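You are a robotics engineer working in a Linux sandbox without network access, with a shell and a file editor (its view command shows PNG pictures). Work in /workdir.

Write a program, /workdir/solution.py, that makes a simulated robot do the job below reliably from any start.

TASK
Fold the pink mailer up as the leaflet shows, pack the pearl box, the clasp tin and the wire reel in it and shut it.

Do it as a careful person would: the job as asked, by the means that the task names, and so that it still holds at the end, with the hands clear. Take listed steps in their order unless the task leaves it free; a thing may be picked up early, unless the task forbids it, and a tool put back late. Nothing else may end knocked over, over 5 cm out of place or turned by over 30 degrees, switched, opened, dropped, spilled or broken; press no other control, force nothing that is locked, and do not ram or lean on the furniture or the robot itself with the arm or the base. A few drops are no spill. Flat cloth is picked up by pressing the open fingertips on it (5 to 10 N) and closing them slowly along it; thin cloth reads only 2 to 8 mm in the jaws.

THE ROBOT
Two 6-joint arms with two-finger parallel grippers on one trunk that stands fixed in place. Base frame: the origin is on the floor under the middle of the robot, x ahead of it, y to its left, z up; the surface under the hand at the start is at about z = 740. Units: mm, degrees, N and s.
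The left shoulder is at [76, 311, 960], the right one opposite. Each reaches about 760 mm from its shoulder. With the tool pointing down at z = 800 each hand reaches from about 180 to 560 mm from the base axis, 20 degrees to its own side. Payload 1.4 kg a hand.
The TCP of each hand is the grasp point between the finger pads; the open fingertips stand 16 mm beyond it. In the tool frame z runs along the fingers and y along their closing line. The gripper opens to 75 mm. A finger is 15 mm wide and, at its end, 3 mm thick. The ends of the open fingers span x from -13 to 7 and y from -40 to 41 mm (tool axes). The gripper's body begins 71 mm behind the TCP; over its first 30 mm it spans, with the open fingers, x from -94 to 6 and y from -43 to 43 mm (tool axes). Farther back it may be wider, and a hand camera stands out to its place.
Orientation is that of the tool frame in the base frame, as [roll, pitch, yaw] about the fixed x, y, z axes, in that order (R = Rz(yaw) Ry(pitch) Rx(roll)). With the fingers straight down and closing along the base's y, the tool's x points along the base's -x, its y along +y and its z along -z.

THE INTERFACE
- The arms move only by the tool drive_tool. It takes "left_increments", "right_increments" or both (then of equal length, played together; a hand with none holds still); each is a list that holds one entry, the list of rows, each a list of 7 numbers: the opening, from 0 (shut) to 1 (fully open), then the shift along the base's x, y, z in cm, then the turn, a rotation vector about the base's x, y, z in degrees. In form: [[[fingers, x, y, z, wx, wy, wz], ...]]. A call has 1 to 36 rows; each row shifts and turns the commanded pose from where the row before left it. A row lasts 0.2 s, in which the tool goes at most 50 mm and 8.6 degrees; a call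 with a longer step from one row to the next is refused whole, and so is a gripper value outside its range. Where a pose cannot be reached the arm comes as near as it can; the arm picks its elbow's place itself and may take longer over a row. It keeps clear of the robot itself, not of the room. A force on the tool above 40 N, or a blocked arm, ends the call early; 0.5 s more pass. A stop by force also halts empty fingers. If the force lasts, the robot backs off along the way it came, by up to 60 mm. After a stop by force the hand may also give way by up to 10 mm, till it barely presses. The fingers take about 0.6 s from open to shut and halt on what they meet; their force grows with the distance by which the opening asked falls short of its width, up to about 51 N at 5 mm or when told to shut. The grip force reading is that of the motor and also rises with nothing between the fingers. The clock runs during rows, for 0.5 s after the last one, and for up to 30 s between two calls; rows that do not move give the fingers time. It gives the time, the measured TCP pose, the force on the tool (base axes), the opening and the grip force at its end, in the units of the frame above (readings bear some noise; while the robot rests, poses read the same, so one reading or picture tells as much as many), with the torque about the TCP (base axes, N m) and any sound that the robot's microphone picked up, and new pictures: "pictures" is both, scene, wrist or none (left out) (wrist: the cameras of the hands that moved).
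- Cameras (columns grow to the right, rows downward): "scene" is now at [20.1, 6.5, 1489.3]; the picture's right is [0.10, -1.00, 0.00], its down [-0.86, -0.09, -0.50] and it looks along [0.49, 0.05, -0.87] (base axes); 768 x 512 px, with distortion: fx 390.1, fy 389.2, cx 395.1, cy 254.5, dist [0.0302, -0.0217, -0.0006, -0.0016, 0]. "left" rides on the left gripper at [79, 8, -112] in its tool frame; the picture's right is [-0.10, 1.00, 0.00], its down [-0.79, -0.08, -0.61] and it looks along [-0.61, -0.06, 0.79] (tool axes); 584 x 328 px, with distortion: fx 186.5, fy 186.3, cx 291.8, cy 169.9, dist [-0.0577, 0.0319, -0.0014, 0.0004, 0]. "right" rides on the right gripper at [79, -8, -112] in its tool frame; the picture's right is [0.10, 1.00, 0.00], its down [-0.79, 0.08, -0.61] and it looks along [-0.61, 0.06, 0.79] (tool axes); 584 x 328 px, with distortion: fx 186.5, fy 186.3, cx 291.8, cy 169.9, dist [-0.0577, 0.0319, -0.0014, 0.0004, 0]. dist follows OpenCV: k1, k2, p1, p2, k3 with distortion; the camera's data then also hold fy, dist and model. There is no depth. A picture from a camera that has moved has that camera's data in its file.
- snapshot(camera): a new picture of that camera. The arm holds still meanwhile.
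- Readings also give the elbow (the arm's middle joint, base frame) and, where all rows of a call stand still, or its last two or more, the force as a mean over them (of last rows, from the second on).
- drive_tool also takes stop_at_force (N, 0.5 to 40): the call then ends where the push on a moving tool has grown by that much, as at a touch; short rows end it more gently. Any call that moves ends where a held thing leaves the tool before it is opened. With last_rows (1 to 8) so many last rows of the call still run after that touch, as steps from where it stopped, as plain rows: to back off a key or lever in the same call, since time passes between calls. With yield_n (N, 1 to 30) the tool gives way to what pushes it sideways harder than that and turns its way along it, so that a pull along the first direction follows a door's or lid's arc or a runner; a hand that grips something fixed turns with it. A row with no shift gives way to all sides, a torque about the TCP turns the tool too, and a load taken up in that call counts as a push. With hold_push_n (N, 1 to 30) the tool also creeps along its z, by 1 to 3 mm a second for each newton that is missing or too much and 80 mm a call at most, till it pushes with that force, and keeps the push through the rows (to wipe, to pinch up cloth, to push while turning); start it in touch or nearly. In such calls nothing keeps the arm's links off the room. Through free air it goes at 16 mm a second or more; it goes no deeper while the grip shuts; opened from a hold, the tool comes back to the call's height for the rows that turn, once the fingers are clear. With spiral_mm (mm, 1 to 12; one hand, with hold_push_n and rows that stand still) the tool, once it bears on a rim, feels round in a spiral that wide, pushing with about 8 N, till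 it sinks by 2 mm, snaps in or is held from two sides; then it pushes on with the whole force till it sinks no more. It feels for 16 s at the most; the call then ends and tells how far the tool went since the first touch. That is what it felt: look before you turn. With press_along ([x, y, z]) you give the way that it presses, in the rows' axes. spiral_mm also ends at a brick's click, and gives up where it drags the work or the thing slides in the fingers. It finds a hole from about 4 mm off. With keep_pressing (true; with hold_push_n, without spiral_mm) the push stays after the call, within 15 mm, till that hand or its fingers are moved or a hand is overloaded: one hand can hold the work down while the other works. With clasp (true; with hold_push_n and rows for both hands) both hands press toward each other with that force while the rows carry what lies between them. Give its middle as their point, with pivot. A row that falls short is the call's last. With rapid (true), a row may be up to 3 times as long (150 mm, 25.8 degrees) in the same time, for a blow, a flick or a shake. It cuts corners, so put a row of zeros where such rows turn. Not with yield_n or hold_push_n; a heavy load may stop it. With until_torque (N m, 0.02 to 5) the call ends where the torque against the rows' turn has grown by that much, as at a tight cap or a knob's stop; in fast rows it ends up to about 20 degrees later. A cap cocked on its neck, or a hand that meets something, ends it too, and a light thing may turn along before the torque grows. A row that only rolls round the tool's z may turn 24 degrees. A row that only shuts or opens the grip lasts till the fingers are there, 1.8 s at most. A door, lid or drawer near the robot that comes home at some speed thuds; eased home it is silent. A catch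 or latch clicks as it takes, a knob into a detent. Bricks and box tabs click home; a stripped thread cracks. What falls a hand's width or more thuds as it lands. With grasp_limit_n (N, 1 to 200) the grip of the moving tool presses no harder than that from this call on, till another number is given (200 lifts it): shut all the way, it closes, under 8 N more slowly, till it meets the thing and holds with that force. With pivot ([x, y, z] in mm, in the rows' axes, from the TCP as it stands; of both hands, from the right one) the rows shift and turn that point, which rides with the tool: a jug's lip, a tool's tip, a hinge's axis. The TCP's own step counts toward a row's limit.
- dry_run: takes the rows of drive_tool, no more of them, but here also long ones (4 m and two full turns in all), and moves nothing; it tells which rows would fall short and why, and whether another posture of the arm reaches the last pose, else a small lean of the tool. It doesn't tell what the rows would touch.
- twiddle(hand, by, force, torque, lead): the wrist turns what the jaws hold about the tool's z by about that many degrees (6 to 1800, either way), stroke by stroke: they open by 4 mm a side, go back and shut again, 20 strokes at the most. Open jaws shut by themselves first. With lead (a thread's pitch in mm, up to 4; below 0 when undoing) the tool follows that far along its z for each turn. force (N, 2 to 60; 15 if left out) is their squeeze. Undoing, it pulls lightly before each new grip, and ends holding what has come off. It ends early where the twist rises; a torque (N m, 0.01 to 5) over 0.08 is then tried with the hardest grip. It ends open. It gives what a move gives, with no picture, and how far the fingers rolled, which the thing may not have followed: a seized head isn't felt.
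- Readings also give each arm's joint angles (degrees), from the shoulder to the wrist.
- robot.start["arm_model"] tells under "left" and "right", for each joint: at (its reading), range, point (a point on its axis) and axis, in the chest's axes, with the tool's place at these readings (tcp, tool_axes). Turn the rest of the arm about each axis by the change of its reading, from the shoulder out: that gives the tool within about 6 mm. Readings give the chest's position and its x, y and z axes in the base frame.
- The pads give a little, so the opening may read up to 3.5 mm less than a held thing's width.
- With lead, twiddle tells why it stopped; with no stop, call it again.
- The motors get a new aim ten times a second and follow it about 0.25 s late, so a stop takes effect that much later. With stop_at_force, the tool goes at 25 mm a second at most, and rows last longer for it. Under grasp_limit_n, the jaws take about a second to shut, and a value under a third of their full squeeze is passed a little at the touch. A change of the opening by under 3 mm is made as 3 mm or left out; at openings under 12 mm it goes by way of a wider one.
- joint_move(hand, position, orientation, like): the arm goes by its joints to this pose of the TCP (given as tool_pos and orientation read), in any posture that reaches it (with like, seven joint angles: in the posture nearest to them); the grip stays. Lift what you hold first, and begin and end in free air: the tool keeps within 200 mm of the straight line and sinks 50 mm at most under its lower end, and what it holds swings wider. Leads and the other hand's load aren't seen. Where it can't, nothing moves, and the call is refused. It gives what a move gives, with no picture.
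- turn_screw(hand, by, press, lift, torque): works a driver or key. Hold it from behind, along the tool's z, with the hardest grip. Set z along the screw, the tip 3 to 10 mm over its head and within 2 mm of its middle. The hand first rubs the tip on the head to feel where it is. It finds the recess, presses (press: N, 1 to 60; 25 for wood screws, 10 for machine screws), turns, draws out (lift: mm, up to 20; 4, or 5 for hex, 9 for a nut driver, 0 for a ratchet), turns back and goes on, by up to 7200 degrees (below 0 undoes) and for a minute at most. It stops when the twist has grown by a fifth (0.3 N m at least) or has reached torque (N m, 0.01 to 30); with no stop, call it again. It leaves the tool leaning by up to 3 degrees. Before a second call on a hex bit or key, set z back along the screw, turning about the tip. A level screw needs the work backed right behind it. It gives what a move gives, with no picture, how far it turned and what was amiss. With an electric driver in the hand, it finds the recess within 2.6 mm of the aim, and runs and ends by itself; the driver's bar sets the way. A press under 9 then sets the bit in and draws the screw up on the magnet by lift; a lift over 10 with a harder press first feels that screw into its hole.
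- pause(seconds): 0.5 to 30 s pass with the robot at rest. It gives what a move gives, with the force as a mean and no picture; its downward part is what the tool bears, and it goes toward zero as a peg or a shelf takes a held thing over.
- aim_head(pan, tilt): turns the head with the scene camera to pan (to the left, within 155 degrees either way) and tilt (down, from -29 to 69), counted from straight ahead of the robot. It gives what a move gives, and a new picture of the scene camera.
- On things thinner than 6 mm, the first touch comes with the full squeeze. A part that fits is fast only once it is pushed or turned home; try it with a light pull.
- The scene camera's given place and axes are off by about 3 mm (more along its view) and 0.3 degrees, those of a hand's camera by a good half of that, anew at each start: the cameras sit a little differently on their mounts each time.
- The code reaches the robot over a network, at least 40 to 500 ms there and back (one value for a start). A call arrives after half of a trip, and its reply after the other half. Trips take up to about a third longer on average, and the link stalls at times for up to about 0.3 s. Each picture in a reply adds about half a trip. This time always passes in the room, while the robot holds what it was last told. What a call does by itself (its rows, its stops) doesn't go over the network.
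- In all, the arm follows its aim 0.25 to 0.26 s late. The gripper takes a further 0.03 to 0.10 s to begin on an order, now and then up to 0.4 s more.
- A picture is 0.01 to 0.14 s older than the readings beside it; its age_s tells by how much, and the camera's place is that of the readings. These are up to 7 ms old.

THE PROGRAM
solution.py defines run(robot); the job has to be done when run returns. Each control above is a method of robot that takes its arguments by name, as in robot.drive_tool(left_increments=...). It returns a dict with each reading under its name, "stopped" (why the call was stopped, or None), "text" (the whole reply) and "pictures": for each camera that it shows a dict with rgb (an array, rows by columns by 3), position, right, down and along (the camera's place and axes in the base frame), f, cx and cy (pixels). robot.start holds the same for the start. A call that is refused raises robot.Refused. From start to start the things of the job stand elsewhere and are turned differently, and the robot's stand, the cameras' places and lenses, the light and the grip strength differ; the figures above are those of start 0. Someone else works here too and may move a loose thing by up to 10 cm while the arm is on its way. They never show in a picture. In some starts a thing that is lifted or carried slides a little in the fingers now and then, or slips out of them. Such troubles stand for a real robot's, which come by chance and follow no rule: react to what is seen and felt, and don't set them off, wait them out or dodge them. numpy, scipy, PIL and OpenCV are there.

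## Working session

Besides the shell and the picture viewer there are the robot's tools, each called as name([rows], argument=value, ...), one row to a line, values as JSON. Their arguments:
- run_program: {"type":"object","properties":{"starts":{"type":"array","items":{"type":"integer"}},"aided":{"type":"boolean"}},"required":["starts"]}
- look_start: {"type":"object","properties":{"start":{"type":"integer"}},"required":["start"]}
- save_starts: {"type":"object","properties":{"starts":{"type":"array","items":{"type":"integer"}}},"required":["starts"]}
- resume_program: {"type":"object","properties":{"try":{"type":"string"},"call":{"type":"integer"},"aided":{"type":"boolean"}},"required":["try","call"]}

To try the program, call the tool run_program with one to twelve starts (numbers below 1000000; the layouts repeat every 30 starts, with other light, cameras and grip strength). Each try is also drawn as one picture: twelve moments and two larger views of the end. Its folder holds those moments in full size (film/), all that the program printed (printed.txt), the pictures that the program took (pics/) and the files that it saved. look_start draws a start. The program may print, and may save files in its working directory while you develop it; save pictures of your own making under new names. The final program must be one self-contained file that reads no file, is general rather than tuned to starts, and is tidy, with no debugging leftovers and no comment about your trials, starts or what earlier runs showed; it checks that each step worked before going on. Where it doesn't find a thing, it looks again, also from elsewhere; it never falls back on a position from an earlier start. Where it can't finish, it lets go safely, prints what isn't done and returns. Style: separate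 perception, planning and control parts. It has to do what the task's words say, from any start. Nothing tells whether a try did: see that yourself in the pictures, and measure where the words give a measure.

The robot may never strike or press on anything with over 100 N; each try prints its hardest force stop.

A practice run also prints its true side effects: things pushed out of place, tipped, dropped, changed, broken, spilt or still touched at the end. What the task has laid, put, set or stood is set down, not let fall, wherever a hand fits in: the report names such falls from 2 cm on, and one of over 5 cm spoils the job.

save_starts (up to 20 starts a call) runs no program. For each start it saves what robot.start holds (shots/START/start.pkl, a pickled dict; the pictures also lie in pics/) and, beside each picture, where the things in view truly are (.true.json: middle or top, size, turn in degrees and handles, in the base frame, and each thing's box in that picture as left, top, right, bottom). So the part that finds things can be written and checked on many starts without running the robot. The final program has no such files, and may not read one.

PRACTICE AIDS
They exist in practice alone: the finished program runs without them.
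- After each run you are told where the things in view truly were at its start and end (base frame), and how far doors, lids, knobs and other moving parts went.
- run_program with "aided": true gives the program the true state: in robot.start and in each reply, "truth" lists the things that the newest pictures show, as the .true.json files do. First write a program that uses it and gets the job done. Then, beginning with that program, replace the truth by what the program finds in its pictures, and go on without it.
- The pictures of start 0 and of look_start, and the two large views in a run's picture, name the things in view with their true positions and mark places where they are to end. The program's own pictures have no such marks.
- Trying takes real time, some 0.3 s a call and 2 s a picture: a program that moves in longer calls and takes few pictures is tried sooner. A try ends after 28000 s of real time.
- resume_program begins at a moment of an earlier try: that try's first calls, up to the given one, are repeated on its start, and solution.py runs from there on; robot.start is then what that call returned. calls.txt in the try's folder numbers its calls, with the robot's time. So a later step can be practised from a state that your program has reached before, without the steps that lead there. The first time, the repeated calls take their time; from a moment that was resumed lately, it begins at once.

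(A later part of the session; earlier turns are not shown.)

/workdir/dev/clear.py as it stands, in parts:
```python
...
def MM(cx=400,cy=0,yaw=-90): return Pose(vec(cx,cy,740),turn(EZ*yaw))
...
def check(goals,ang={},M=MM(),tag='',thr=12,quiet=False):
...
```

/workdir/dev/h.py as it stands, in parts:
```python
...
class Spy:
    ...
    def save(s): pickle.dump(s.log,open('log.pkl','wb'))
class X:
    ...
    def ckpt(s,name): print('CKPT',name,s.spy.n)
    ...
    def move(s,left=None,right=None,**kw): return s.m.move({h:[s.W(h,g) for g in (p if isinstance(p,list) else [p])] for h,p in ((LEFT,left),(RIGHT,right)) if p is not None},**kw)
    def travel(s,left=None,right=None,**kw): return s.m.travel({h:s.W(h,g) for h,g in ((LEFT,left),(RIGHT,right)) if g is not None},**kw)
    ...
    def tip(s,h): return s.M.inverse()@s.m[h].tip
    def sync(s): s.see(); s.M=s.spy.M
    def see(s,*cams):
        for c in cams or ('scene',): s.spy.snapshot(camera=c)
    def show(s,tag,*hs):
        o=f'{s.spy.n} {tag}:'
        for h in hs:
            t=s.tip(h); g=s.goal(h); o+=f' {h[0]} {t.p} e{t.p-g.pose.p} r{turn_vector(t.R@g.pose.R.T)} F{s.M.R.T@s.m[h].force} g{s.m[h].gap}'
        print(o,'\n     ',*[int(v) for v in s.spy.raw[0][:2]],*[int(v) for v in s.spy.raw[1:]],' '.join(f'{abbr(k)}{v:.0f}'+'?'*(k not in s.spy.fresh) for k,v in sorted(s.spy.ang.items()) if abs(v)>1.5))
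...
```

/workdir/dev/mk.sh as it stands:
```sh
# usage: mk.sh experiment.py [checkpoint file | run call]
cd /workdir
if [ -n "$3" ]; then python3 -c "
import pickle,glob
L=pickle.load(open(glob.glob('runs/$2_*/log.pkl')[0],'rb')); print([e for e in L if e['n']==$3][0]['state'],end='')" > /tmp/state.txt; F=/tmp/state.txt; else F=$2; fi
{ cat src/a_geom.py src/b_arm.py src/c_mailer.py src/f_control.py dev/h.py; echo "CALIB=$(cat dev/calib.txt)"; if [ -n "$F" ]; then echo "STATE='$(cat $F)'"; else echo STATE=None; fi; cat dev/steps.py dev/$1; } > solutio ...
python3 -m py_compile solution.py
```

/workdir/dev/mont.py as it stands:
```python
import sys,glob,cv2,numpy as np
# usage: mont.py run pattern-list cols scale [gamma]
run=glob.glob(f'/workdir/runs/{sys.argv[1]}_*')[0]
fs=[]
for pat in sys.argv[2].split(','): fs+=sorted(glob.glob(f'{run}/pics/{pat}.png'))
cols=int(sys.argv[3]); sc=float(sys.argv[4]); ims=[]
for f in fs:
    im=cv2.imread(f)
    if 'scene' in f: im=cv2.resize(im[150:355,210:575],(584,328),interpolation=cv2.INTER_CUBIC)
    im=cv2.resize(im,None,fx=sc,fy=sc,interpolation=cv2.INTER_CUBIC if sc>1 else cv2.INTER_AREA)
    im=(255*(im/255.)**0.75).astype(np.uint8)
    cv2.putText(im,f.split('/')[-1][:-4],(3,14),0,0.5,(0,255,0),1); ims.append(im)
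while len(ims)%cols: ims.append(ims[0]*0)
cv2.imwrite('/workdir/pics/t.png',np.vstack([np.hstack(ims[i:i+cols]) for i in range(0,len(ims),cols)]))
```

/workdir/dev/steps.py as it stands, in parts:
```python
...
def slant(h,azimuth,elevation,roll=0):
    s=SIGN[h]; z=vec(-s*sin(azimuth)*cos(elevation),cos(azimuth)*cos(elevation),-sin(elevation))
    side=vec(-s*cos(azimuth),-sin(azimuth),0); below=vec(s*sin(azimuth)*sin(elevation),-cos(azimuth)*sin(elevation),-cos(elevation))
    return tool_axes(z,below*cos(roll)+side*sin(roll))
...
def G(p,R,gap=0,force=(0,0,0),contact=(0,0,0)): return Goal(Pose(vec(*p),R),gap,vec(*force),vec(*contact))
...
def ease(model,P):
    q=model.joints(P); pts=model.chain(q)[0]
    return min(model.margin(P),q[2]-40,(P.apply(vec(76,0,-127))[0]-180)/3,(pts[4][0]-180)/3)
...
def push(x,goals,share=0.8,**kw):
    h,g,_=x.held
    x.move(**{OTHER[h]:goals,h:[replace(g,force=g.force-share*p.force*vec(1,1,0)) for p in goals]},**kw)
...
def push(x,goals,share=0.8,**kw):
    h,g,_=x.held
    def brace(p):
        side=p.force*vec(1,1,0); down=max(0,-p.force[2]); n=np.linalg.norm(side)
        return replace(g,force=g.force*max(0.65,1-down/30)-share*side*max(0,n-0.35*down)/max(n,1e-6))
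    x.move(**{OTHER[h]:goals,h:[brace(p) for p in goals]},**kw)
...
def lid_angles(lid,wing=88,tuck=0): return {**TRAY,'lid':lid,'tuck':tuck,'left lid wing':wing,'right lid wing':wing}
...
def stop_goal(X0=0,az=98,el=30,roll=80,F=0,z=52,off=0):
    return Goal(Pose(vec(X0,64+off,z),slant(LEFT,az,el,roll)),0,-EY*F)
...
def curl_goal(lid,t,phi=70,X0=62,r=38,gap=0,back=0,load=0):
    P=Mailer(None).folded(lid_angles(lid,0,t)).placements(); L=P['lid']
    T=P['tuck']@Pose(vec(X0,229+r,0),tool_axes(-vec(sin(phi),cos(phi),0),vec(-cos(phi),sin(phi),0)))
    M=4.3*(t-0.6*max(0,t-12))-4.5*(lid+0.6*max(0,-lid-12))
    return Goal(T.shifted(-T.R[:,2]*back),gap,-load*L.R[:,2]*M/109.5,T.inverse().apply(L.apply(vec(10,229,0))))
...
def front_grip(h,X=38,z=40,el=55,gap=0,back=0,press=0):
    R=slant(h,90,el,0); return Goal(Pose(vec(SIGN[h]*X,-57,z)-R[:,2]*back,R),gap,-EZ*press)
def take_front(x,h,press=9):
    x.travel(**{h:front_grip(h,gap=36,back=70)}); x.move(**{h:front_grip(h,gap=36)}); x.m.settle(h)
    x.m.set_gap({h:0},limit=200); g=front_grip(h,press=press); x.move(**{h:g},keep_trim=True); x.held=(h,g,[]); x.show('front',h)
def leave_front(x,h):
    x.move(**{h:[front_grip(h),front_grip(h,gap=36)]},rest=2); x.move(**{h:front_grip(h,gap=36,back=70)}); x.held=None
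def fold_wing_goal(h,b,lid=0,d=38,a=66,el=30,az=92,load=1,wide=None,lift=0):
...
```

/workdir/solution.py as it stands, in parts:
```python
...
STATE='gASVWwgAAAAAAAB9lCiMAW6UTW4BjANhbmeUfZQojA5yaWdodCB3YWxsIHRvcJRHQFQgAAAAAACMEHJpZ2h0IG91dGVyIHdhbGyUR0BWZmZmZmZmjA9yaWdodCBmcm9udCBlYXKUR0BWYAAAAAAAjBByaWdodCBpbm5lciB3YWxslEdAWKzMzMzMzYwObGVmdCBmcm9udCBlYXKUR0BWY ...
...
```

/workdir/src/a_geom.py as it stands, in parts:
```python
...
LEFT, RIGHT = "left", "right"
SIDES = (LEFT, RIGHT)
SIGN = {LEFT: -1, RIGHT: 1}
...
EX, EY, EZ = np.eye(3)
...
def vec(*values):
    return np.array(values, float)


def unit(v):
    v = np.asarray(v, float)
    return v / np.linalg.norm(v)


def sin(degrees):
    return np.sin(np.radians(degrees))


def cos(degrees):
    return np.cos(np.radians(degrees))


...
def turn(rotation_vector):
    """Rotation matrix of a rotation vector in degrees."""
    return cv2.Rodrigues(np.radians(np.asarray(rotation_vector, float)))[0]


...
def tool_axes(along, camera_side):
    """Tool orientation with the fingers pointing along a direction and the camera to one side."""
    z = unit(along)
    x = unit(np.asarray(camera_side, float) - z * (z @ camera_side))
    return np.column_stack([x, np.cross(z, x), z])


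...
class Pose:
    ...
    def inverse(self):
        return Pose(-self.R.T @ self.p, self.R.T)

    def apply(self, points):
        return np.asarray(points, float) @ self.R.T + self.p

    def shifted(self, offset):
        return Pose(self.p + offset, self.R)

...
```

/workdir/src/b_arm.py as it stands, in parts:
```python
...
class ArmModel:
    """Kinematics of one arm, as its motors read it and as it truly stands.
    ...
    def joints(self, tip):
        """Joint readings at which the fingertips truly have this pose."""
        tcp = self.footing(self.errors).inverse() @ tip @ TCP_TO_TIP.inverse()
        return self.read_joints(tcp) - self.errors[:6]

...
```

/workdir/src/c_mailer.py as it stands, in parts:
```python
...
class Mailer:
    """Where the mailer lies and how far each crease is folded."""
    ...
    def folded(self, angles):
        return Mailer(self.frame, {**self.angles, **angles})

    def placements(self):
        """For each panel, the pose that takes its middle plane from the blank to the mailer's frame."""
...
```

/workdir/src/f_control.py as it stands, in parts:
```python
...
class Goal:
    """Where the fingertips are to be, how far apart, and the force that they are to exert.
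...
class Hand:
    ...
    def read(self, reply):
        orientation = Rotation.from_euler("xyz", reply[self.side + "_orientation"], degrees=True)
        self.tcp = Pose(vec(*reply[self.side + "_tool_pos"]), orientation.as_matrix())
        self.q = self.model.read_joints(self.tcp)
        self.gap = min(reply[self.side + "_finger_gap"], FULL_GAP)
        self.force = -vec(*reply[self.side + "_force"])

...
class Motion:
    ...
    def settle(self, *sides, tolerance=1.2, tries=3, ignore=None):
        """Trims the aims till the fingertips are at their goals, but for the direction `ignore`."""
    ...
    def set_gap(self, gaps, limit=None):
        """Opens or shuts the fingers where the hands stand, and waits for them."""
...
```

View /workdir/pics/t.png

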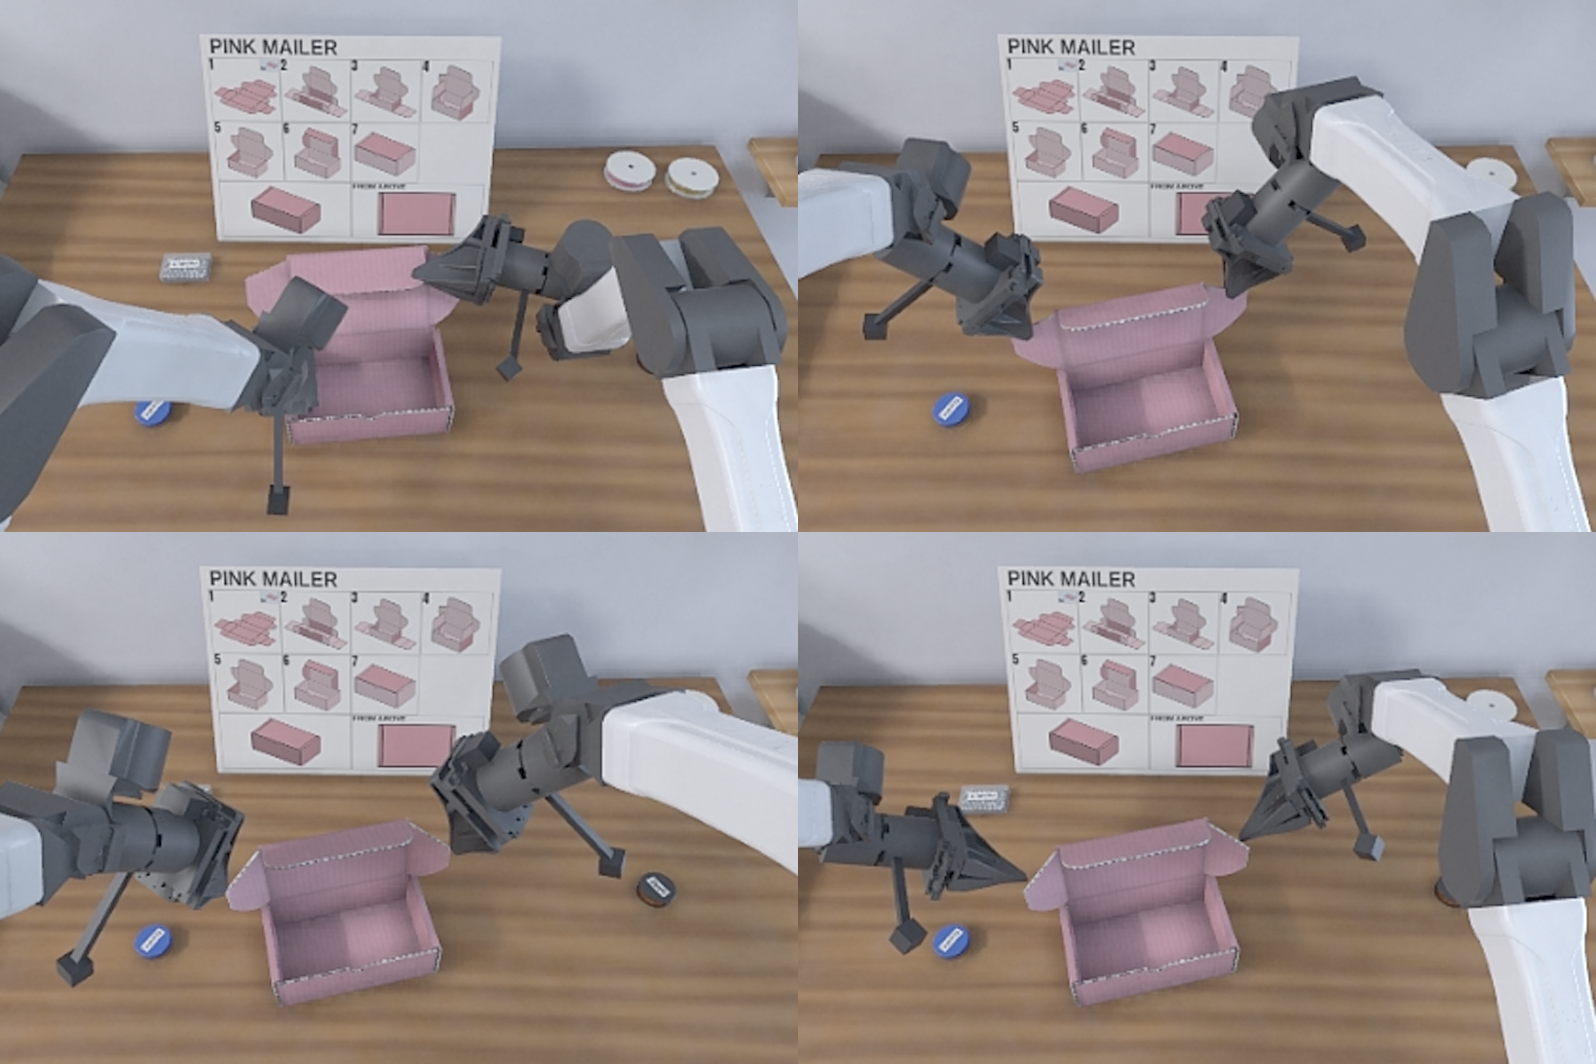

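```bash
cd /workdir; cat >> dev/steps.py <<'E'
def heading_axes(hd,el):
    d=vec(cos(hd),sin(hd),0); return tool_axes(d*cos(el)-EZ*sin(el),-d)
def item_pose(p,R,floor=0): return Pose(vec(p[0],p[1],floor+8)+R[:,2]*5,R)
def pick(x,h,name,el=57):
    it=x.spy.items[name]; c=vec(*it['centre'][:2]); base=vec(60,-300*SIGN[h]); hd=np.degrees(np.arctan2(*(c-base)[::-1]))
    opts=[it['yaw']+k*180 for k in (0,1)] if name=='pearl box' else [hd]
    P=max((item_pose(c,heading_axes(a,el),740) for a in opts),key=lambda P: ease(x.m[h].model,P)); print(name,'ease',ease(x.m[h].model,P))
    x.m.travel({h:Goal(P.shifted(EZ*70),72)}); x.m.move({h:[Goal(P.shifted(EZ*2),72)]}); x.m.settle(h); x.m.set_gap({h:0},limit=25); print('gap',x.m[h].gap,x.m[h].force)
    x.m.move({h:[Goal(P.shifted(EZ*130))]}); print('up',x.m[h].gap,x.m[h].force)
def pull(x,h,name,to,el=42,press=4):
    c=vec(*x.spy.items[name]['centre'][:2],756); base=vec(60,-300*SIGN[h]); hd=np.degrees(np.arctan2(*(c[:2]-base)[::-1])); R=heading_axes(hd,el); e=vec(*to,756)
    x.m.travel({h:Goal(Pose(c+EZ*60,R))}); x.m.move({h:[Goal(Pose(c+EZ*8,R))]}); x.m.settle(h)
    F=-EZ*press; x.m.move({h:[Goal(Pose(c+EZ*2,R),0,F),Goal(Pose(e+EZ*2,R),0,F+unit(e-c)*press*0.5)]},speed=70,keep_trim=True)
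    P=x.m[h].tip; x.m.move({h:[Goal(P),Goal(P.shifted(EZ*60))]}); x.see(); print('pulled',x.spy.items[name]['centre'],x.spy.items[name]['yaw'])
SPOT={'pearl box':(0,4,0),'clasp tin':(-52,0,-30),'wire reel':(54,0,-30)}
def place(x,h,name,el=57):
    X0,Y0,az=SPOT[name]; P=item_pose((X0,Y0),slant(h,az,el,0),5); w=x.m[h].gap+9
    x.travel(**{h:Goal(P.shifted(vec(SIGN[h]*130,-50,130)))}); x.move(**{h:[Goal(P.shifted(vec(0,-30,95))),Goal(P.shifted(EZ*60)),Goal(P.shifted(EZ*6))]}); x.m.settle(h)
    x.move(**{h:[Goal(P.shifted(-EZ*1),0,-EZ*1)]},speed=40,keep_trim=True); x.m.set_gap({h:w}); x.show('placed',h)
    x.move(**{h:[Goal(P.shifted(EZ*60),w),Goal(P.shifted(vec(0,-30,95)),w),Goal(P.shifted(vec(SIGN[h]*130,-50,130)),w)]}); x.see()
    it=x.spy.items[name]; print(name,x.M.inverse().apply(vec(*it['centre'])),it['yaw'],it['tilt'])
def gate(h): return G((SIGN[h]*200,-50,190),slant(h,75,45,0))
def curl(x,top=138,lean=-33):
    h=RIGHT; lid0=x.spy.ang['lid']+x.spy.ang['back wall']-88
    x.travel(right=G((230,-20,190),slant(h,70,30,-60)))
    x.travel(right=curl_goal(lid0,0,gap=36,back=55)); x.move(right=curl_goal(lid0,0,gap=36)); x.m.settle(h)
    x.m.set_gap({h:0},limit=200); x.see(); x.show('grip',h)
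    push(x,[curl_goal(lean*s,top*s,load=1) for s in np.linspace(0,1,8)[1:]],speed=70)
    x.m.settle(h,tolerance=2); x.spy.pause(seconds=3); x.see(); x.show('held',h,LEFT)
    push(x,[curl_goal(lean*0.8,top*0.8),curl_goal(-14,84),curl_goal(5,76),curl_goal(12,72)],speed=80); x.spy.pause(seconds=1.5); x.see(); x.show('fwd',h)
    x.move(right=[curl_goal(2,78),curl_goal(2,78,gap=30),curl_goal(2,78,gap=30,back=75)],speed=60); x.see(); x.show('off',h)
def fold_wing(x,h,top=140,trace=True):
    L=x.spy.ang['lid']+x.spy.ang['back wall']-88; fg=lambda b,**k: fold_wing_goal(h,b,L,d=36,a=58,az=83,el=12,**k); s=fg(-22,load=0)
    x.travel(**{h:Goal(s.pose.shifted(vec(SIGN[h]*60,0,10)),s.gap)}); x.move(**{h:s}); x.m.settle(h,tolerance=2)
    for seq in ((0,20,45),(70,90),(105,118),(130,top)):
        push(x,[fg(b) for b in seq],speed=50)
        if trace: x.see(); x.show(f'{seq[-1]}',h)
    x.spy.pause(seconds=3)
    g=fg(75,load=0,lift=6)
    push(x,[fg(b,load=0) for b in (120,105,90)]+[g,Goal(g.pose.shifted(vec(SIGN[h]*70,0,0)),g.gap)],speed=60); x.see(); x.show('off',h)
E
python3 - <<'E'
exec(open('/workdir/dev/clear.py').read())
M=MM(436,0); h=RIGHT
A=lid_angles(0,0,0)
for az,el,X in ((-20,57,54),(-30,57,54),(-40,55,54),(-30,53,54)): 
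  for dz in (0,60): check({h:Goal(item_pose((X,0),slant(h,az,el,0),3).shifted(EZ*dz),57)},A,M,f'disc front {az} {el}')
def trav(h,a,b,A,M,other=None):
    m=ArmModel(h); qa,qb=m.joints(M@a.pose),m.joints(M@b.pose); o=[]
    for s in np.linspace(0,1,12): o+=check({h:Goal(M.inverse()@m.tip(qa+(qb-qa)*s),b.gap),**(other or {})},A,M,quiet=True)
    o=[v for v in sorted(o) if 'finger-front' not in v[1]]; print('travel',[(round(a),b) for a,b in o[:3]])
g0=G((230,-20,190),slant(h,70,30,-60)); o={LEFT:front_grip(LEFT)}
check({h:g0},A,M); trav(h,gate(h),g0,A,M,o); trav(h,g0,curl_goal(0,0,gap=36,back=55),A,M,o)
A=lid_angles(0,0,80); s=fold_wing_goal(h,-22,0,d=36,a=58,az=83,el=12); s=Goal(s.pose.shifted(vec(60,0,10)),58)
check({h:s},A,M); trav(h,curl_goal(2,78,gap=30,back=75),s,A,M,o)
check({h:curl_goal(12,72)},A,M)
trav(h,s,gate(h),lid_angles(0,85,80),M,o); trav(h,gate(h),front_grip(h,gap=36,back=70),lid_angles(0,85,80),M); trav(h,front_grip(h,gap=36,back=70),s,lid_angles(0,0,80),M)
print('shut')
for L,t in ((0,82),(20,86),(40,98),(55,112),(68,108)):
  for S,E in (((60,62,-20),(45,35,-50)),((30,60,0),(20,38,-60))):
    P=Mailer(None).folded(lid_angles(L,88,t)).placements()['tuck']
    R=slant(RIGHT,*(vec(*S)+(vec(*E)-S)*np.clip((L+t-82)/94,0,1)))
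    check({h:Goal(Pose(P.apply(vec(0,229+36,-5)),R)),LEFT:stop_goal()},lid_angles(L,88,t),M,f'{L}')
E
```

```text
disc front -20 57  r q[ 39.  43. 100.  19. 118.  55.] mg60 wind0 | r.finger-right wall top -40, r.finger-right inner wall 1, r.finger-right outer wall 6, r.finger-right front ear 7, r.finger-front wall 9, r.finger-right back ear 9, r.body-lid 10
disc front -20 57  r q[ 39.  35.  97.  29. 118.  55.] mg59 wind0 | 
disc front -30 57  r q[ 40.  45.  95.  27. 121.  67.] mg51 wind0 | r.finger-right wall top -33, r.finger-right inner wall 1, r.finger-right outer wall 6, r.finger-right front ear 6, r.body-lid 6, r.finger-front wall 7
disc front -30 57  r q[ 40.  38.  91.  38. 121.  67.] mg50 wind0 | r.body-tuck 8
disc front -40 55  r q[ 41.  48.  89.  36. 125.  79.] mg39 wind0 | r.finger-right wall top -29, r.finger-right inner wall 3, r.finger-front wall 4, r.body-lid 7, r.finger-right front ear 7, r.finger-right outer wall 9, r.body-front wall 11
disc front -40 55  r q[ 41.  42.  85.  47. 125.  79.] mg39 wind0 | r.body-tuck 9
disc front -30 53  r q[ 41.  45.  97.  25. 125.  67.] mg51 wind0 | r.finger-right wall top -33, r.finger-right inner wall 3, r.finger-front wall 4, r.finger-right front ear 7, r.finger-right outer wall 8, r.body-front wall 9
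disc front -30 53  r q[ 41.  38.  93.  35. 125.  67.] mg51 wind0 | 
  r q[ -11.    2.  128.   35.   31. -133.] mg-15 wind0 | 
travel [(-10, 'r.joint'), (-4, 'r.joint'), (2, 'r.joint')]
travel [(-10, 'r.joint'), (11, 'r.joint'), (22, 'l.j5-tuck')]
  r q[ -6.  52.  74.  49.  12. -85.] mg10 wind0 | 
travel [(15, 'r.joint'), (16, 'r.joint'), (16, 'r.joint')]
  r q[  8.  41. 130. -75.  28.  92.] mg13 wind0 | r.finger-tuck 7
travel [(15, 'r.joint'), (18, 'r.joint'), (19, 'l.body-tuck')]
travel [(28, 'r.body-tuck'), (35, 'r.finger-tuck'), (35, 'r.finger-tuck')]
travel [(-34, 'r.finger-tuck'), (-10, 'r.finger-right lid wing'), (4, 'r.finger-right lid wing')]
shut
0  r q[ 36.  35.  70.  49.  79. -41.] mg35 wind0 l q[17. 72. 50. 43. 31.  8.] mg15 wind0 | l.body-lid -1, l.body-left lid wing 4, l.finger-back wall 6, l.finger-lid 6
0  r q[37. 33. 73. 44. 94.  6.] mg38 wind0 l q[17. 72. 50. 43. 31.  8.] mg15 wind0 | l.body-lid -1, l.body-left lid wing 4, l.finger-back wall 6, l.finger-lid 6
20  r q[ 40.  21.  98.  27.  81. -41.] mg61 wind0 l q[17. 72. 50. 43. 31.  8.] mg15 wind0 | l.finger-back wall 6, l.finger-lid 6
20  r q[43. 23. 96. 27. 99. -2.] mg61 wind0 l q[17. 72. 50. 43. 31.  8.] mg15 wind0 | l.finger-back wall 6, l.finger-lid 6
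40  r q[ 44.  15. 122.  -1.  85. -43.] mg53 wind0 l q[17. 72. 50. 43. 31.  8.] mg15 wind0 | l.finger-back wall 6, l.finger-lid 6
40  r q[ 50.  19. 114.   6. 107. -16.] mg61 wind0 l q[17. 72. 50. 43. 31.  8.] mg15 wind0 | l.finger-back wall 6, l.finger-lid 6
55  r q[ 46.  18. 136. -26.  90. -47.] mg39 wind0 l q[17. 72. 50. 43. 31.  8.] mg15 wind0 | l.finger-back wall 6, l.finger-lid 6
55  r q[ 55.  23. 124. -12. 115. -31.] mg51 wind0 l q[17. 72. 50. 43. 31.  8.] mg15 wind0 | l.finger-back wall 6, l.finger-lid 6
68  r q[ 48.  23. 140. -38.  93. -48.] mg35 wind0 l q[17. 72. 50. 43. 31.  8.] mg15 wind0 | l.finger-back wall 6, l.finger-lid 6
68  r q[ 57.  28. 128. -21. 118. -35.] mg47 wind0 l q[17. 72. 50. 43. 31.  8.] mg15 wind0 | l.finger-back wall 6, l.finger-lid 6
```

```bash
cd /workdir; cat >> dev/steps.py <<'E'
SPOT={'pearl box':(0,5,0,57,0),'clasp tin':(-51,2,90,74,11),'wire reel':(53,2,90,74,11)}
def place(x,h,name):
    X0,Y0,az,el,lean=SPOT[name]; P=item_pose((X0,Y0),turn(EX*lean)@slant(h,az,el,0),3+lean*0.4); w=x.m[h].gap+9
    way=[vec(SIGN[h]*110,-50,130),vec(0,-25,95),vec(0,-6,55)]
    x.travel(**{h:Goal(P.shifted(way[0]))}); x.move(**{h:[Goal(P.shifted(v)) for v in way[1:]]+[Goal(P.shifted(EZ*6))]}); x.m.settle(h)
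    x.move(**{h:[Goal(P.shifted(-EZ*1),0,-EZ*1)]},speed=40,keep_trim=True); x.m.set_gap({h:w}); x.show('placed',h)
    x.move(**{h:[Goal(P.shifted(v),w) for v in way[::-1]]}); x.see()
    it=x.spy.items[name]; print(name,x.M.inverse().apply(vec(*it['centre'])),it['yaw'],it['tilt'])
def curl(x,top=138,lean=-33):
    h=RIGHT; lid0=x.spy.ang['lid']+x.spy.ang['back wall']-88
    x.travel(right=gate(h)); x.travel(right=curl_goal(lid0,0,gap=36,back=80)); x.move(right=curl_goal(lid0,0,gap=36)); x.m.settle(h)
    x.m.set_gap({h:0},limit=200); x.see(); x.show('grip',h)
    push(x,[curl_goal(lean*s,top*s,load=1) for s in np.linspace(0,1,8)[1:]],speed=70)
    x.m.settle(h,tolerance=2); x.spy.pause(seconds=3); x.see(); x.show('held',h,LEFT)
    push(x,[curl_goal(lean*0.8,top*0.8),curl_goal(-14,84),curl_goal(5,76),curl_goal(12,72)],speed=80); x.spy.pause(seconds=1.5); x.see(); x.show('fwd',h)
    x.move(right=[curl_goal(2,78),curl_goal(2,78,gap=30),curl_goal(2,78,gap=30,back=85)],speed=60); x.see(); x.show('off',h)
def backstop(X0=-28,off=0,F=0): return Goal(Pose(vec(X0,63+off,50),slant(LEFT,100,30,92)),0,-EY*F)
def tuck_in_goal(L,t,r=36,X0=-28,S=(55,62,-20),E=(38,36,-55),lift=5,load=1):
    P=Mailer(None).folded(lid_angles(L,88,t)).placements()['tuck']; n,u=P.R[:,2],P.R[:,1]
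    R=slant(RIGHT,*(vec(*S)+(vec(*E)-S)*np.clip((L+t-82)/94,0,1)))
    N=(35+4.3*(t-72))/r; Ml=40+2.4*max(L,0)+1.5*max(0,L-25)
    T=np.clip((Ml-N*(r+109.5*cos(t)))/(109.5*sin(t)),-0.6*N,0.6*N)
    return Goal(Pose(P.apply(vec(X0,229+r,-lift)),R),0,load*(N*n+T*u))
TUCK=[(12,82),(25,88),(38,98),(48,110),(56,114),(63,113),(69,108)]
def tuck_in(x):
    a=x.spy.ang; L,t=a['lid']+a['back wall']-88,a['tuck']; s=tuck_in_goal(L,t,load=0,lift=16); b=backstop(off=3)
    x.travel(**{h:gate(h) for h in SIDES})
    x.travel(left=Goal(b.pose.shifted(vec(-150,30,50))),right=Goal(s.pose.shifted(vec(110,-20,25))))
    x.move(left=[Goal(b.pose.shifted(vec(0,16,0))),b],right=s); x.m.settle(*SIDES,tolerance=1.5); x.see(); x.show('ready',*SIDES)
    for L,t in TUCK:
        g=tuck_in_goal(L,t); x.move(right=g,left=backstop(F=max(0,g.force[1]-0.8)),speed=40,keep_trim=True); x.see(); x.show(f'{L} {t}',*SIDES)
    x.m.settle(RIGHT); x.see(); x.show('settled',*SIDES)
E
cat > dev/e34.py <<'E'
def run(robot):
    x=X(robot,8,STATE)
    try:
        x.sync(); print({k:(v['centre'],v['yaw']) for k,v in x.spy.items.items()})
        pull(x,LEFT,'pearl box',(520,330)); pick(x,LEFT,'pearl box'); place(x,LEFT,'pearl box'); x.sync()
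        pick(x,LEFT,'clasp tin',74); place(x,LEFT,'clasp tin'); x.travel(left=gate(LEFT)); x.sync()
        pick(x,RIGHT,'wire reel',74); place(x,RIGHT,'wire reel'); x.travel(right=gate(RIGHT)); x.sync(); x.ckpt('packed')
        take_front(x,LEFT); curl(x); x.ckpt('curled'); fold_wing(x,RIGHT); x.travel(right=gate(RIGHT)); leave_front(x,LEFT); x.travel(left=gate(LEFT)); x.sync(); x.ckpt('right wing')
        take_front(x,RIGHT); fold_wing(x,LEFT); x.travel(left=gate(LEFT)); leave_front(x,RIGHT); x.sync(); x.ckpt('left wing')
        tuck_in(x); x.ckpt('in')
    finally: x.spy.save()
E
python3 - <<'E'
exec(open('/workdir/dev/clear.py').read())
M=MM(436,0); h=RIGHT
def trav(h,a,b,A,M,other=None):
    m=ArmModel(h); qa,qb=m.joints(M@a.pose),m.joints(M@b.pose); o=[]
    for s in np.linspace(0,1,12): o+=check({h:Goal(M.inverse()@m.tip(qa+(qb-qa)*s),b.gap),**(other or {})},A,M,quiet=True)
    o=[v for v in sorted(o) if 'finger-front' not in v[1]]; print('travel',[(round(a),b) for a,b in o[:3]])
A=lid_angles(0,0,0); o={LEFT:front_grip(LEFT)}
trav(h,gate(h),curl_goal(0,0,gap=36,back=80),A,M,o)
A=lid_angles(0,0,80); s=fold_wing_goal(h,-22,0,d=36,a=58,az=83,el=12); s=Goal(s.pose.shifted(vec(60,0,10)),58)
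trav(h,curl_goal(2,78,gap=30,back=85),s,A,M,o); trav(h,gate(h),s,A,M,o)
A=lid_angles(0,84,80); s=tuck_in_goal(0,80,load=0,lift=16); b=backstop(off=3)
trav(LEFT,gate(LEFT),Goal(b.pose.shifted(vec(-150,30,50))),A,M); trav(h,gate(h),Goal(s.pose.shifted(vec(110,-20,25))),A,M)
check({LEFT:Goal(b.pose.shifted(vec(-150,30,50)))},A,M)
check({LEFT:b,RIGHT:s},A,M)
for L,t in TUCK: g=tuck_in_goal(L,t); check({LEFT:backstop(F=g.force[1]),RIGHT:g},lid_angles(L,88,t),M,str(g.force.round(1).tolist()))
E
sh dev/mk.sh e34.py 058 340
```

```text
travel [(22, 'l.j5-tuck'), (22, 'l.j5-tuck'), (22, 'l.j5-tuck')]
travel [(15, 'r.joint'), (15, 'r.joint'), (16, 'r.joint')]
travel [(15, 'r.joint'), (18, 'r.joint'), (19, 'l.body-tuck')]
travel [(-16, 'l.joint'), (-7, 'l.joint'), (2, 'l.joint')]
travel [(42, 'r.joint'), (42, 'r.joint'), (43, 'r.joint')]
  l q[ -3.  86.  14. 101.  32. -22.] mg-21 wind0 | 
  l q[14. 78. 40. 56. 30.  9.] mg5 wind0 r q[ 39.  40.  59.  54.  83. -34.] mg24 wind0 | l.finger-back wall 9, l.finger-lid 9, l.body-lid 11
[0.0, 0.5, -2.2]  l q[14. 77. 43. 54. 30.  9.] mg8 wind2 r q[ 42.  30.  81.  38.  84. -34.] mg46 wind12 | l.finger-back wall 6, l.finger-lid 6
[0.0, 1.2, -2.6]  l q[14. 77. 43. 54. 30.  9.] mg8 wind5 r q[ 45.  23.  99.  22.  87. -35.] mg64 wind14 | l.finger-back wall 6, l.finger-lid 6
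[0.0, 2.4, -3.4]  l q[14. 77. 43. 54. 30.  9.] mg8 wind11 r q[ 48.  19. 114.   3.  92. -38.] mg60 wind17 | l.finger-back wall 6, l.finger-lid 6
[0.0, 4.3, -4.0]  l q[14. 77. 43. 54. 30.  9.] mg8 wind20 r q[ 51.  21. 124. -14.  97. -42.] mg50 wind20 | l.finger-back wall 6, l.finger-lid 6
[0.0, 5.3, -3.9]  l q[14. 77. 43. 54. 30.  9.] mg8 wind25 r q[ 53.  23. 129. -24. 101. -44.] mg46 wind20 | l.finger-back wall 6, l.finger-lid 6
[0.0, 5.5, -3.5]  l q[14. 77. 43. 54. 30.  9.] mg8 wind26 r q[ 54.  26. 131. -30. 103. -46.] mg44 wind19 | l.finger-back wall 6, l.finger-lid 6
[0.0, 5.0, -2.9]  l q[14. 77. 43. 54. 30.  9.] mg8 wind23 r q[ 54.  28. 132. -33. 103. -45.] mg43 wind17 | l.finger-back wall 6, l.finger-lid 6
```

```bash
cd /workdir; cat >> dev/steps.py <<'E'
def backstop(X0=-28,off=0,F=0): return Goal(Pose(vec(X0,63+off,50),slant(LEFT,95,28,92)),0,-EY*F)
def take_front(x,h,press=9,to=None):
    x.travel(**{h:front_grip(h,gap=36,back=70)}); x.move(**{h:front_grip(h,gap=36)}); x.m.settle(h)
    x.m.set_gap({h:0},limit=200)
    if to is not None: x.M=to; x.move(**{h:front_grip(h)},speed=60); x.m.settle(h)
    g=front_grip(h,press=press); x.move(**{h:g},keep_trim=True); x.held=(h,g,[]); x.see(); x.show('front',h)
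E
sed -i 's/vec(-150,30,50)/vec(-110,8,25)/' dev/steps.py; sed -i 's/take_front(x,LEFT); curl/take_front(x,LEFT,to=station(412,0,-90)); curl/' dev/e34.py
python3 - <<'E'
exec(open('/workdir/dev/clear.py').read())
M=MM(412,0); h=RIGHT
def trav(h,a,b,A,M,other=None):
    m=ArmModel(h); qa,qb=m.joints(M@a.pose),m.joints(M@b.pose); o=[]
    for s in np.linspace(0,1,12): o+=check({h:Goal(M.inverse()@m.tip(qa+(qb-qa)*s),b.gap),**(other or {})},A,M,quiet=True)
    o=[v for v in sorted(o) if 'finger-front' not in v[1]]; print('travel',[(round(a),b) for a,b in o[:3]])
A=lid_angles(0,84,80); b=backstop(off=3)
trav(LEFT,gate(LEFT),Goal(b.pose.shifted(vec(-110,8,25))),A,M)
check({LEFT:b},A,M)
for L,t in TUCK[-2:]: g=tuck_in_goal(L,t); check({LEFT:backstop(F=g.force[1]),RIGHT:g},lid_angles(L,88,t),M,str(g.force.round(1).tolist()))
check({h:curl_goal(-33,138,load=1)},A,M)
E
sh dev/mk.sh e34.py 058 340
```

```text
travel [(28, 'l.joint'), (32, 'l.joint'), (33, 'l.joint')]
  l q[14. 64. 71. 29. 29. 20.] mg27 wind0 | l.body-lid 7, l.body-left lid wing 7, l.finger-back wall 8, l.finger-lid 8, l.finger-left lid wing 11
[0.0, 5.5, -3.5]  l q[14. 63. 72. 28. 29. 20.] mg25 wind28 r q[ 57.  24. 135. -31. 105. -43.] mg40 wind19 | l.finger-back wall 5, l.finger-lid 6, l.finger-left lid wing 11, l.finger-left back ear 12
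[0.0, 5.0, -2.9]  l q[14. 63. 72. 28. 29. 20.] mg25 wind25 r q[ 58.  26. 136. -34. 106. -43.] mg39 wind17 | l.finger-back wall 5, l.finger-lid 6, l.finger-left lid wing 11, l.finger-left back ear 12
  r q[  7.  58. 111. -89.  27.  87.] mg-1 wind15 | r.finger-lid 11, r.finger-right lid wing 11
```

resume_program(try="058_start8", call=340, aided=true)

```text
start 8: the program ran to its end; ended at 885 s after 148 calls; force stops 8, the hardest at 48 N; side effects: none; picture: runs/070_start8/film.png
truly, at the start (base frame, mm): pink mailer middle [394.0, -21.0, 741.0], turned -88.0 degrees; pearl box middle [666.0, 266.0, 748.0], turned 91.0 degrees; pink mailer inside top [398.0, -21.0, 743.0], turned -88.0 degrees; clasp tin middle [423.0, 296.0, 748.0], turned 148.0 degrees; wire reel middle [491.0, -398.0, 748.0], turned 29.0 degrees; pink mailer right wall top middle [400.0, -186.0, 741.0], turned to 0.0 degrees (shut 90.0, open 0.0); pink mailer right outer wall middle [399.0, -151.0, 741.0], turned to -0.0 degrees (shut 90.0, open 0.0); pink mailer right front ear middle [312.0, -144.0, 741.0], turned to -0.0 degrees (shut 90.0, open 0.0); pink mailer right inner wall middle [402.0, -220.0, 741.0], turned to 0.0 degrees (shut 90.0, open 0.0); pink mailer left front ear middle [303.0, 95.0, 741.0], turned to -0.0 degrees (shut 90.0, open 0.0); pink mailer left outer wall middle [389.0, 109.0, 741.0], turned to -0.0 degrees (shut 90.0, open 0.0); pink mailer left wall top middle [387.0, 144.0, 741.0], turned to 0.0 degrees (shut 90.0, open 0.0); pink mailer right back ear middle [485.0, -138.0, 741.0], turned to 0.0 degrees (shut 90.0, open 0.0); pink mailer left inner wall middle [386.0, 178.0, 741.0], turned to 0.0 degrees (shut 90.0, open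 0.0); pink mailer front wall middle [306.0, -25.0, 741.0], turned to 0.0 degrees (shut 90.0, open 0.0); pink mailer left back ear middle [476.0, 102.0, 741.0], turned to 0.0 degrees (shut 90.0, open 0.0)
truly, at the end (base frame, mm): pink mailer middle [567.0, 37.0, 741.0], turned 17.0 degrees; pearl box middle [666.0, 266.0, 748.0], turned 91.0 degrees; clasp tin middle [474.0, 112.0, 748.0], turned -168.0 degrees; wire reel middle [361.0, -181.0, 748.0], turned 176.0 degrees; pink mailer left lid wing middle [457.0, 22.0, 845.0], turned to 1.5 degrees (shut 90.0, open 0.0); pink mailer front wall middle [583.0, -17.0, 773.0], turned to 91.0 degrees (shut 90.0, open 0.0); pink mailer left wall top middle [476.0, 9.0, 804.0], turned to 94.3 degrees (shut 90.0, open 0.0); pink mailer left outer wall middle [473.0, 8.0, 773.0], turned to 89.6 degrees (shut 90.0, open 0.0); pink mailer left inner wall middle [480.0, 10.0, 773.0], turned to 85.0 degrees (shut 90.0, open 0.0); pink mailer lid middle [562.0, 55.0, 845.0], turned to 41.0 degrees (shut 90.0, open 0.0); pink mailer tuck flap middle [578.0, 2.0, 907.0], turned to -1.3 degrees (shut 90.0, open 0.0); pink mailer back wall middle [551.0, 90.0, 773.0], turned to 90.9 degrees (shut 90.0, open 0.0); pink mailer right inner wall middle [655.0, 63.0, 774.0], turned to 90.0 degrees (shut 90.0, open 0.0); pink mailer right outer wall middle [662.0, 65.0, 773.0], turned to 89.6 degrees (shut 90.0, open 0.0); pink mailer right wall top middle [659.0, 64.0, 805.0], turned to 89.4 degrees (shut 90.0, open 0.0); pink mailer right lid wing middle [667.0, 87.0, 846.0], turned to -2.7 degrees (shut 90.0, open 0.0)
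truly, parts that move: pink mailer right wall top turns from 90 (shut) to 0 (open) degrees: 0 at the start, 0 to 89.4 on the way, 89.4 at the end; pink mailer right outer wall turns from 90 (shut) to 0 (open) degrees: -0 at the start, -0 to 89.6 on the way, 89.6 at the end; pink mailer right front ear turns from 90 (shut) to 0 (open) degrees: -0 at the start, -0 to -0 on the way, -0 at the end; pink mailer right inner wall turns from 90 (shut) to 0 (open) degrees: 0 at the start, 0 to 98.8 on the way, 90 at the end; pink mailer left front ear turns from 90 (shut) to 0 (open) degrees: -0 at the start, -0 to -0 on the way, -0 at the end; pink mailer left outer wall turns from 90 (shut) to 0 (open) degrees: -0 at the start, -0 to 89.6 on the way, 89.6 at the end; pink mailer left wall top turns from 90 (shut) to 0 (open) degrees: 0 at the start, 0 to 95 on the way, 94.3 at the end; pink mailer right back ear turns from 90 (shut) to 0 (open) degrees: 0 at the start, 0 to 0 on the way, 0 at the end
] [ 34.4  43.1 128.5 -44.2 128.6 117.2]
   MARGIN right [-28.  -39.3 109.7] [ 19.8  81.4  13.5 118.5  54.4 171.8]
   ! 480 right hand out of reach, approached as far as the arm can: row 1 (row 1: the arm would meet the other arm; short by 4.0 mm and 1.0 degrees)
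481 48 110: l [-181.8  -18.9  173.7] e[0. 0. 0.] r[0. 0. 0.] F[0.  1.5 0.9] g0.0 r [ -74.6 -119.1    3. ] e[0. 0. 0.] r[0. 0. 0.] F[-0.1  0.3 -1.3] g0.0 
      567 37 17 0 BW91 FW91 LBE90? LFE90? LIW85 LOW90 LWT94 lid41 RBE90? RFE90? RIW90 RLW-3 ROW90 RWT89
   MARGIN left [-28.  63.  50.] [ 34.4  43.1 128.5 -44.2 128.6 117.2]
   MARGIN right [-28.  -42.3  94.7] [ 18.5  83.9  13.5 118.9  51.8 166.2]
   ! 482 right hand out of reach, approached as far as the arm can: row 4 (row 4: joint 4, 6 at its end (1 is at the shoulder); short by 19.0 mm and 3.0 degrees)
483 56 114: l [-159.5  -12.5  159.7] e[0. 0. 0.] r[0. 0. 0.] F[-1.7  4.4 -0.2] g0.0 r [ -80.4 -115.     2.3] e[0. 0. 0.] r[0. 0. 0.] F[ 2.5  0.2 -4.6] g0.0 
      567 37 17 0 BW91 FW91 LBE90? LFE90? LIW85 LOW90 LWT94 lid41 RBE90? RFE90? RIW90 RLW-3 ROW90 RWT89
   MARGIN left [-28.  63.  50.] [ 34.4  43.1 128.5 -44.2 128.6 117.2]
   MARGIN right [-28.  -45.8  82.3] [ 17.7  85.6  13.5 118.7  50.6 163.1]
   ! 484 stopped in row 6 (right hand): the force on the tool passed its limit at 40 N (the readings are from after the stop); the commanded pose is now the measured one
485 63 113: l [-143.1   -5.4  143.8] e[0. 0. 0.] r[0. 0. 0.] F[-0.2 -1.7  0.4] g0.0 r [ -67.1 -114.6    3.9] e[0. 0. 0.] r[0. 0. 0.] F[ 0.1  0.6 -0.2] g0.0 
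      567 37 17 0 BW91 FW91 LBE90? LFE90? LIW85 LOW90 LWT94 lid41 RBE90? RFE90? RIW90 RLW-3 ROW90 RWT89
   MARGIN left [-28.  63.  50.] [ 34.4  43.1 128.5 -44.2 128.6 117.2]
   MARGIN right [-28.  -50.2  71.8] [ 17.3  86.6  13.5 118.   50.9 162.7]
   ! 486 stopped in row 7 (right hand): the force on the tool passed its limit at 40 N (the readings are from after the stop); the commanded pose is now the measured one
487 69 108: l [-123.5    1.1  133.7] e[0. 0. 0.] r[0. 0. 0.] F[1.  0.8 0.2] g0.0 r [-29.7 -99.2   7.2] e[0. 0. 0.] r[0. 0. 0.] F[ 8.   0.8 -0.2] g0.0 
      567 37 17 0 BW91 FW91 LBE90? LFE90? LIW85 LOW90 LWT94 lid41 RBE90? RFE90? RIW90 RLW-3 ROW90 RWT89
488 settled: l [-123.5    1.1  133.7] e[0. 0. 0.] r[0. 0. 0.] F[1.  0.8 0.2] g0.0 r [-29.7 -99.2   7.2] e[0. 0. 0.] r[0. 0. 0.] F[ 8.   0.8 -0.2] g0.0 
      567 37 17 0 BW91 FW91 LBE90? LFE90? LIW85 LOW90 LWT94 lid41 RBE90? RFE90? RIW90 RLW-3 ROW90 RWT89
CKPT in 488
```

```bash
cd /workdir; cut -c1-260 runs/070_start8/printed.txt | head -30; python3 dev/mont.py 070 '*scene' 4 0.7; python3 -c "
import cv2; im=cv2.imread('/workdir/pics/t.png'); cv2.imwrite('/workdir/pics/t.png',im[:460])"
```

```text
{'pearl box': ([666.0, 266.0, 748.0], 91.0), 'clasp tin': ([424.0, 268.0, 748.0], 147.0), 'wire reel': ([491.0, -398.0, 748.0], 29.0)}
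pulled [666.0, 266.0, 748.0] 91.0
pearl box ease -27.32921488820876
gap 0.0 [  0.8   0.2 -12.8]
up 0.0 [-1.4 -0.3  0.6]
   ! 357 stopped in row 10 (left hand): the force on the tool passed its limit at 40 N (the readings are from after the stop); the commanded pose is now the measured one
359 placed: l [42.9 27.4 65.7] e[42.9 19.6 59.9] r[ 5.9 -8.5 -0.9] F[  0.9   5.1 -16.3] g8.1 
      411 -79 -45 0 BW91 FW89 LBE90? LFE90? LIW85 LLW-10 LOW90 LWT95 lid67 RBE90? RFE90? RIW94 RLW-21 ROW90 RWT85
pearl box [-253.5  245.3    8. ] 91.0 0
clasp tin ease 45.90874451767208
gap 42.2 [ 0.2 -0.2 -0.2]
up 42.2 [0.1 0.4 1.9]
   ! 374 stopped in row 2 (left hand): the force on the tool passed its limit at 44 N (the readings are from after the stop); the commanded pose is now the measured one
376 placed: l [-36.5  -1.7  11.5] e[13.1 -4.6  1.8] r[-1.  -2.6  0.6] F[ 1.2 -0.6 -1.1] g51.3 
      323 -157 -15 0 BW91 FW90 LBE90? LFE90? LIW85 LOW90 LWT94 lid37 RBE90? RFE90? RIW94 RLW-3 ROW90 RWT85
clasp tin [-31.9   0.1   8. ] 114.0 0
wire reel ease 55.93021930074262
gap 46.9 [ 1.5 -0.6 -1.4]
up 46.9 [ 0.4 -1.1  3.2]
   MARGIN right [161.6 -47.1 140.7] [   2.8   31.9   82.6   75.5   75.5 -164.2]
   MARGIN right [ 51.6 -22.1 105.7] [  14.    14.3  115.7   56.7   73.3 -152.8]
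   MARGIN right [51.6 -3.1 65.7] [  17.2   20.3  117.9   47.4   72.8 -149.4]
   MARGIN right [51.6  2.9 16.7] [  18.3   27.8  120.6   36.7   72.6 -148.2]
   MARGIN right [51.6  2.9  9.7] [  18.3   29.   121.    35.3   72.6 -148.2]
392 placed: r [ 41.9 -13.3  13.2] e[ -9.7 -16.2   3.5] r[ -7.8   5.2 -28.2] F[-0.   0.1 -1.6] g55.9 
      294 -30 -30 0 BW91? FW90 LBE90? LFE90? LIW85 LLW-12 LOW90 LWT95 lid70 RBE90? RFE90? RIW90 RLW-20 ROW90 RWT89 tuck2
   MARGIN right [51.6 -3.1 65.7] [  17.2   20.3  117.9   47.4   72.8 -149.4]
   MARGIN right [ 51.6 -22.1 105.7] [  14.    14.3  115.7   56.7   73.3 -152.8]
   MARGIN right [161.6 -47.1 140.7] [   2.8   31.9   82.6   75.5   75.5 -164.2]
wire reel [ 42.9 -13.3   8. ] 176.0 0
```

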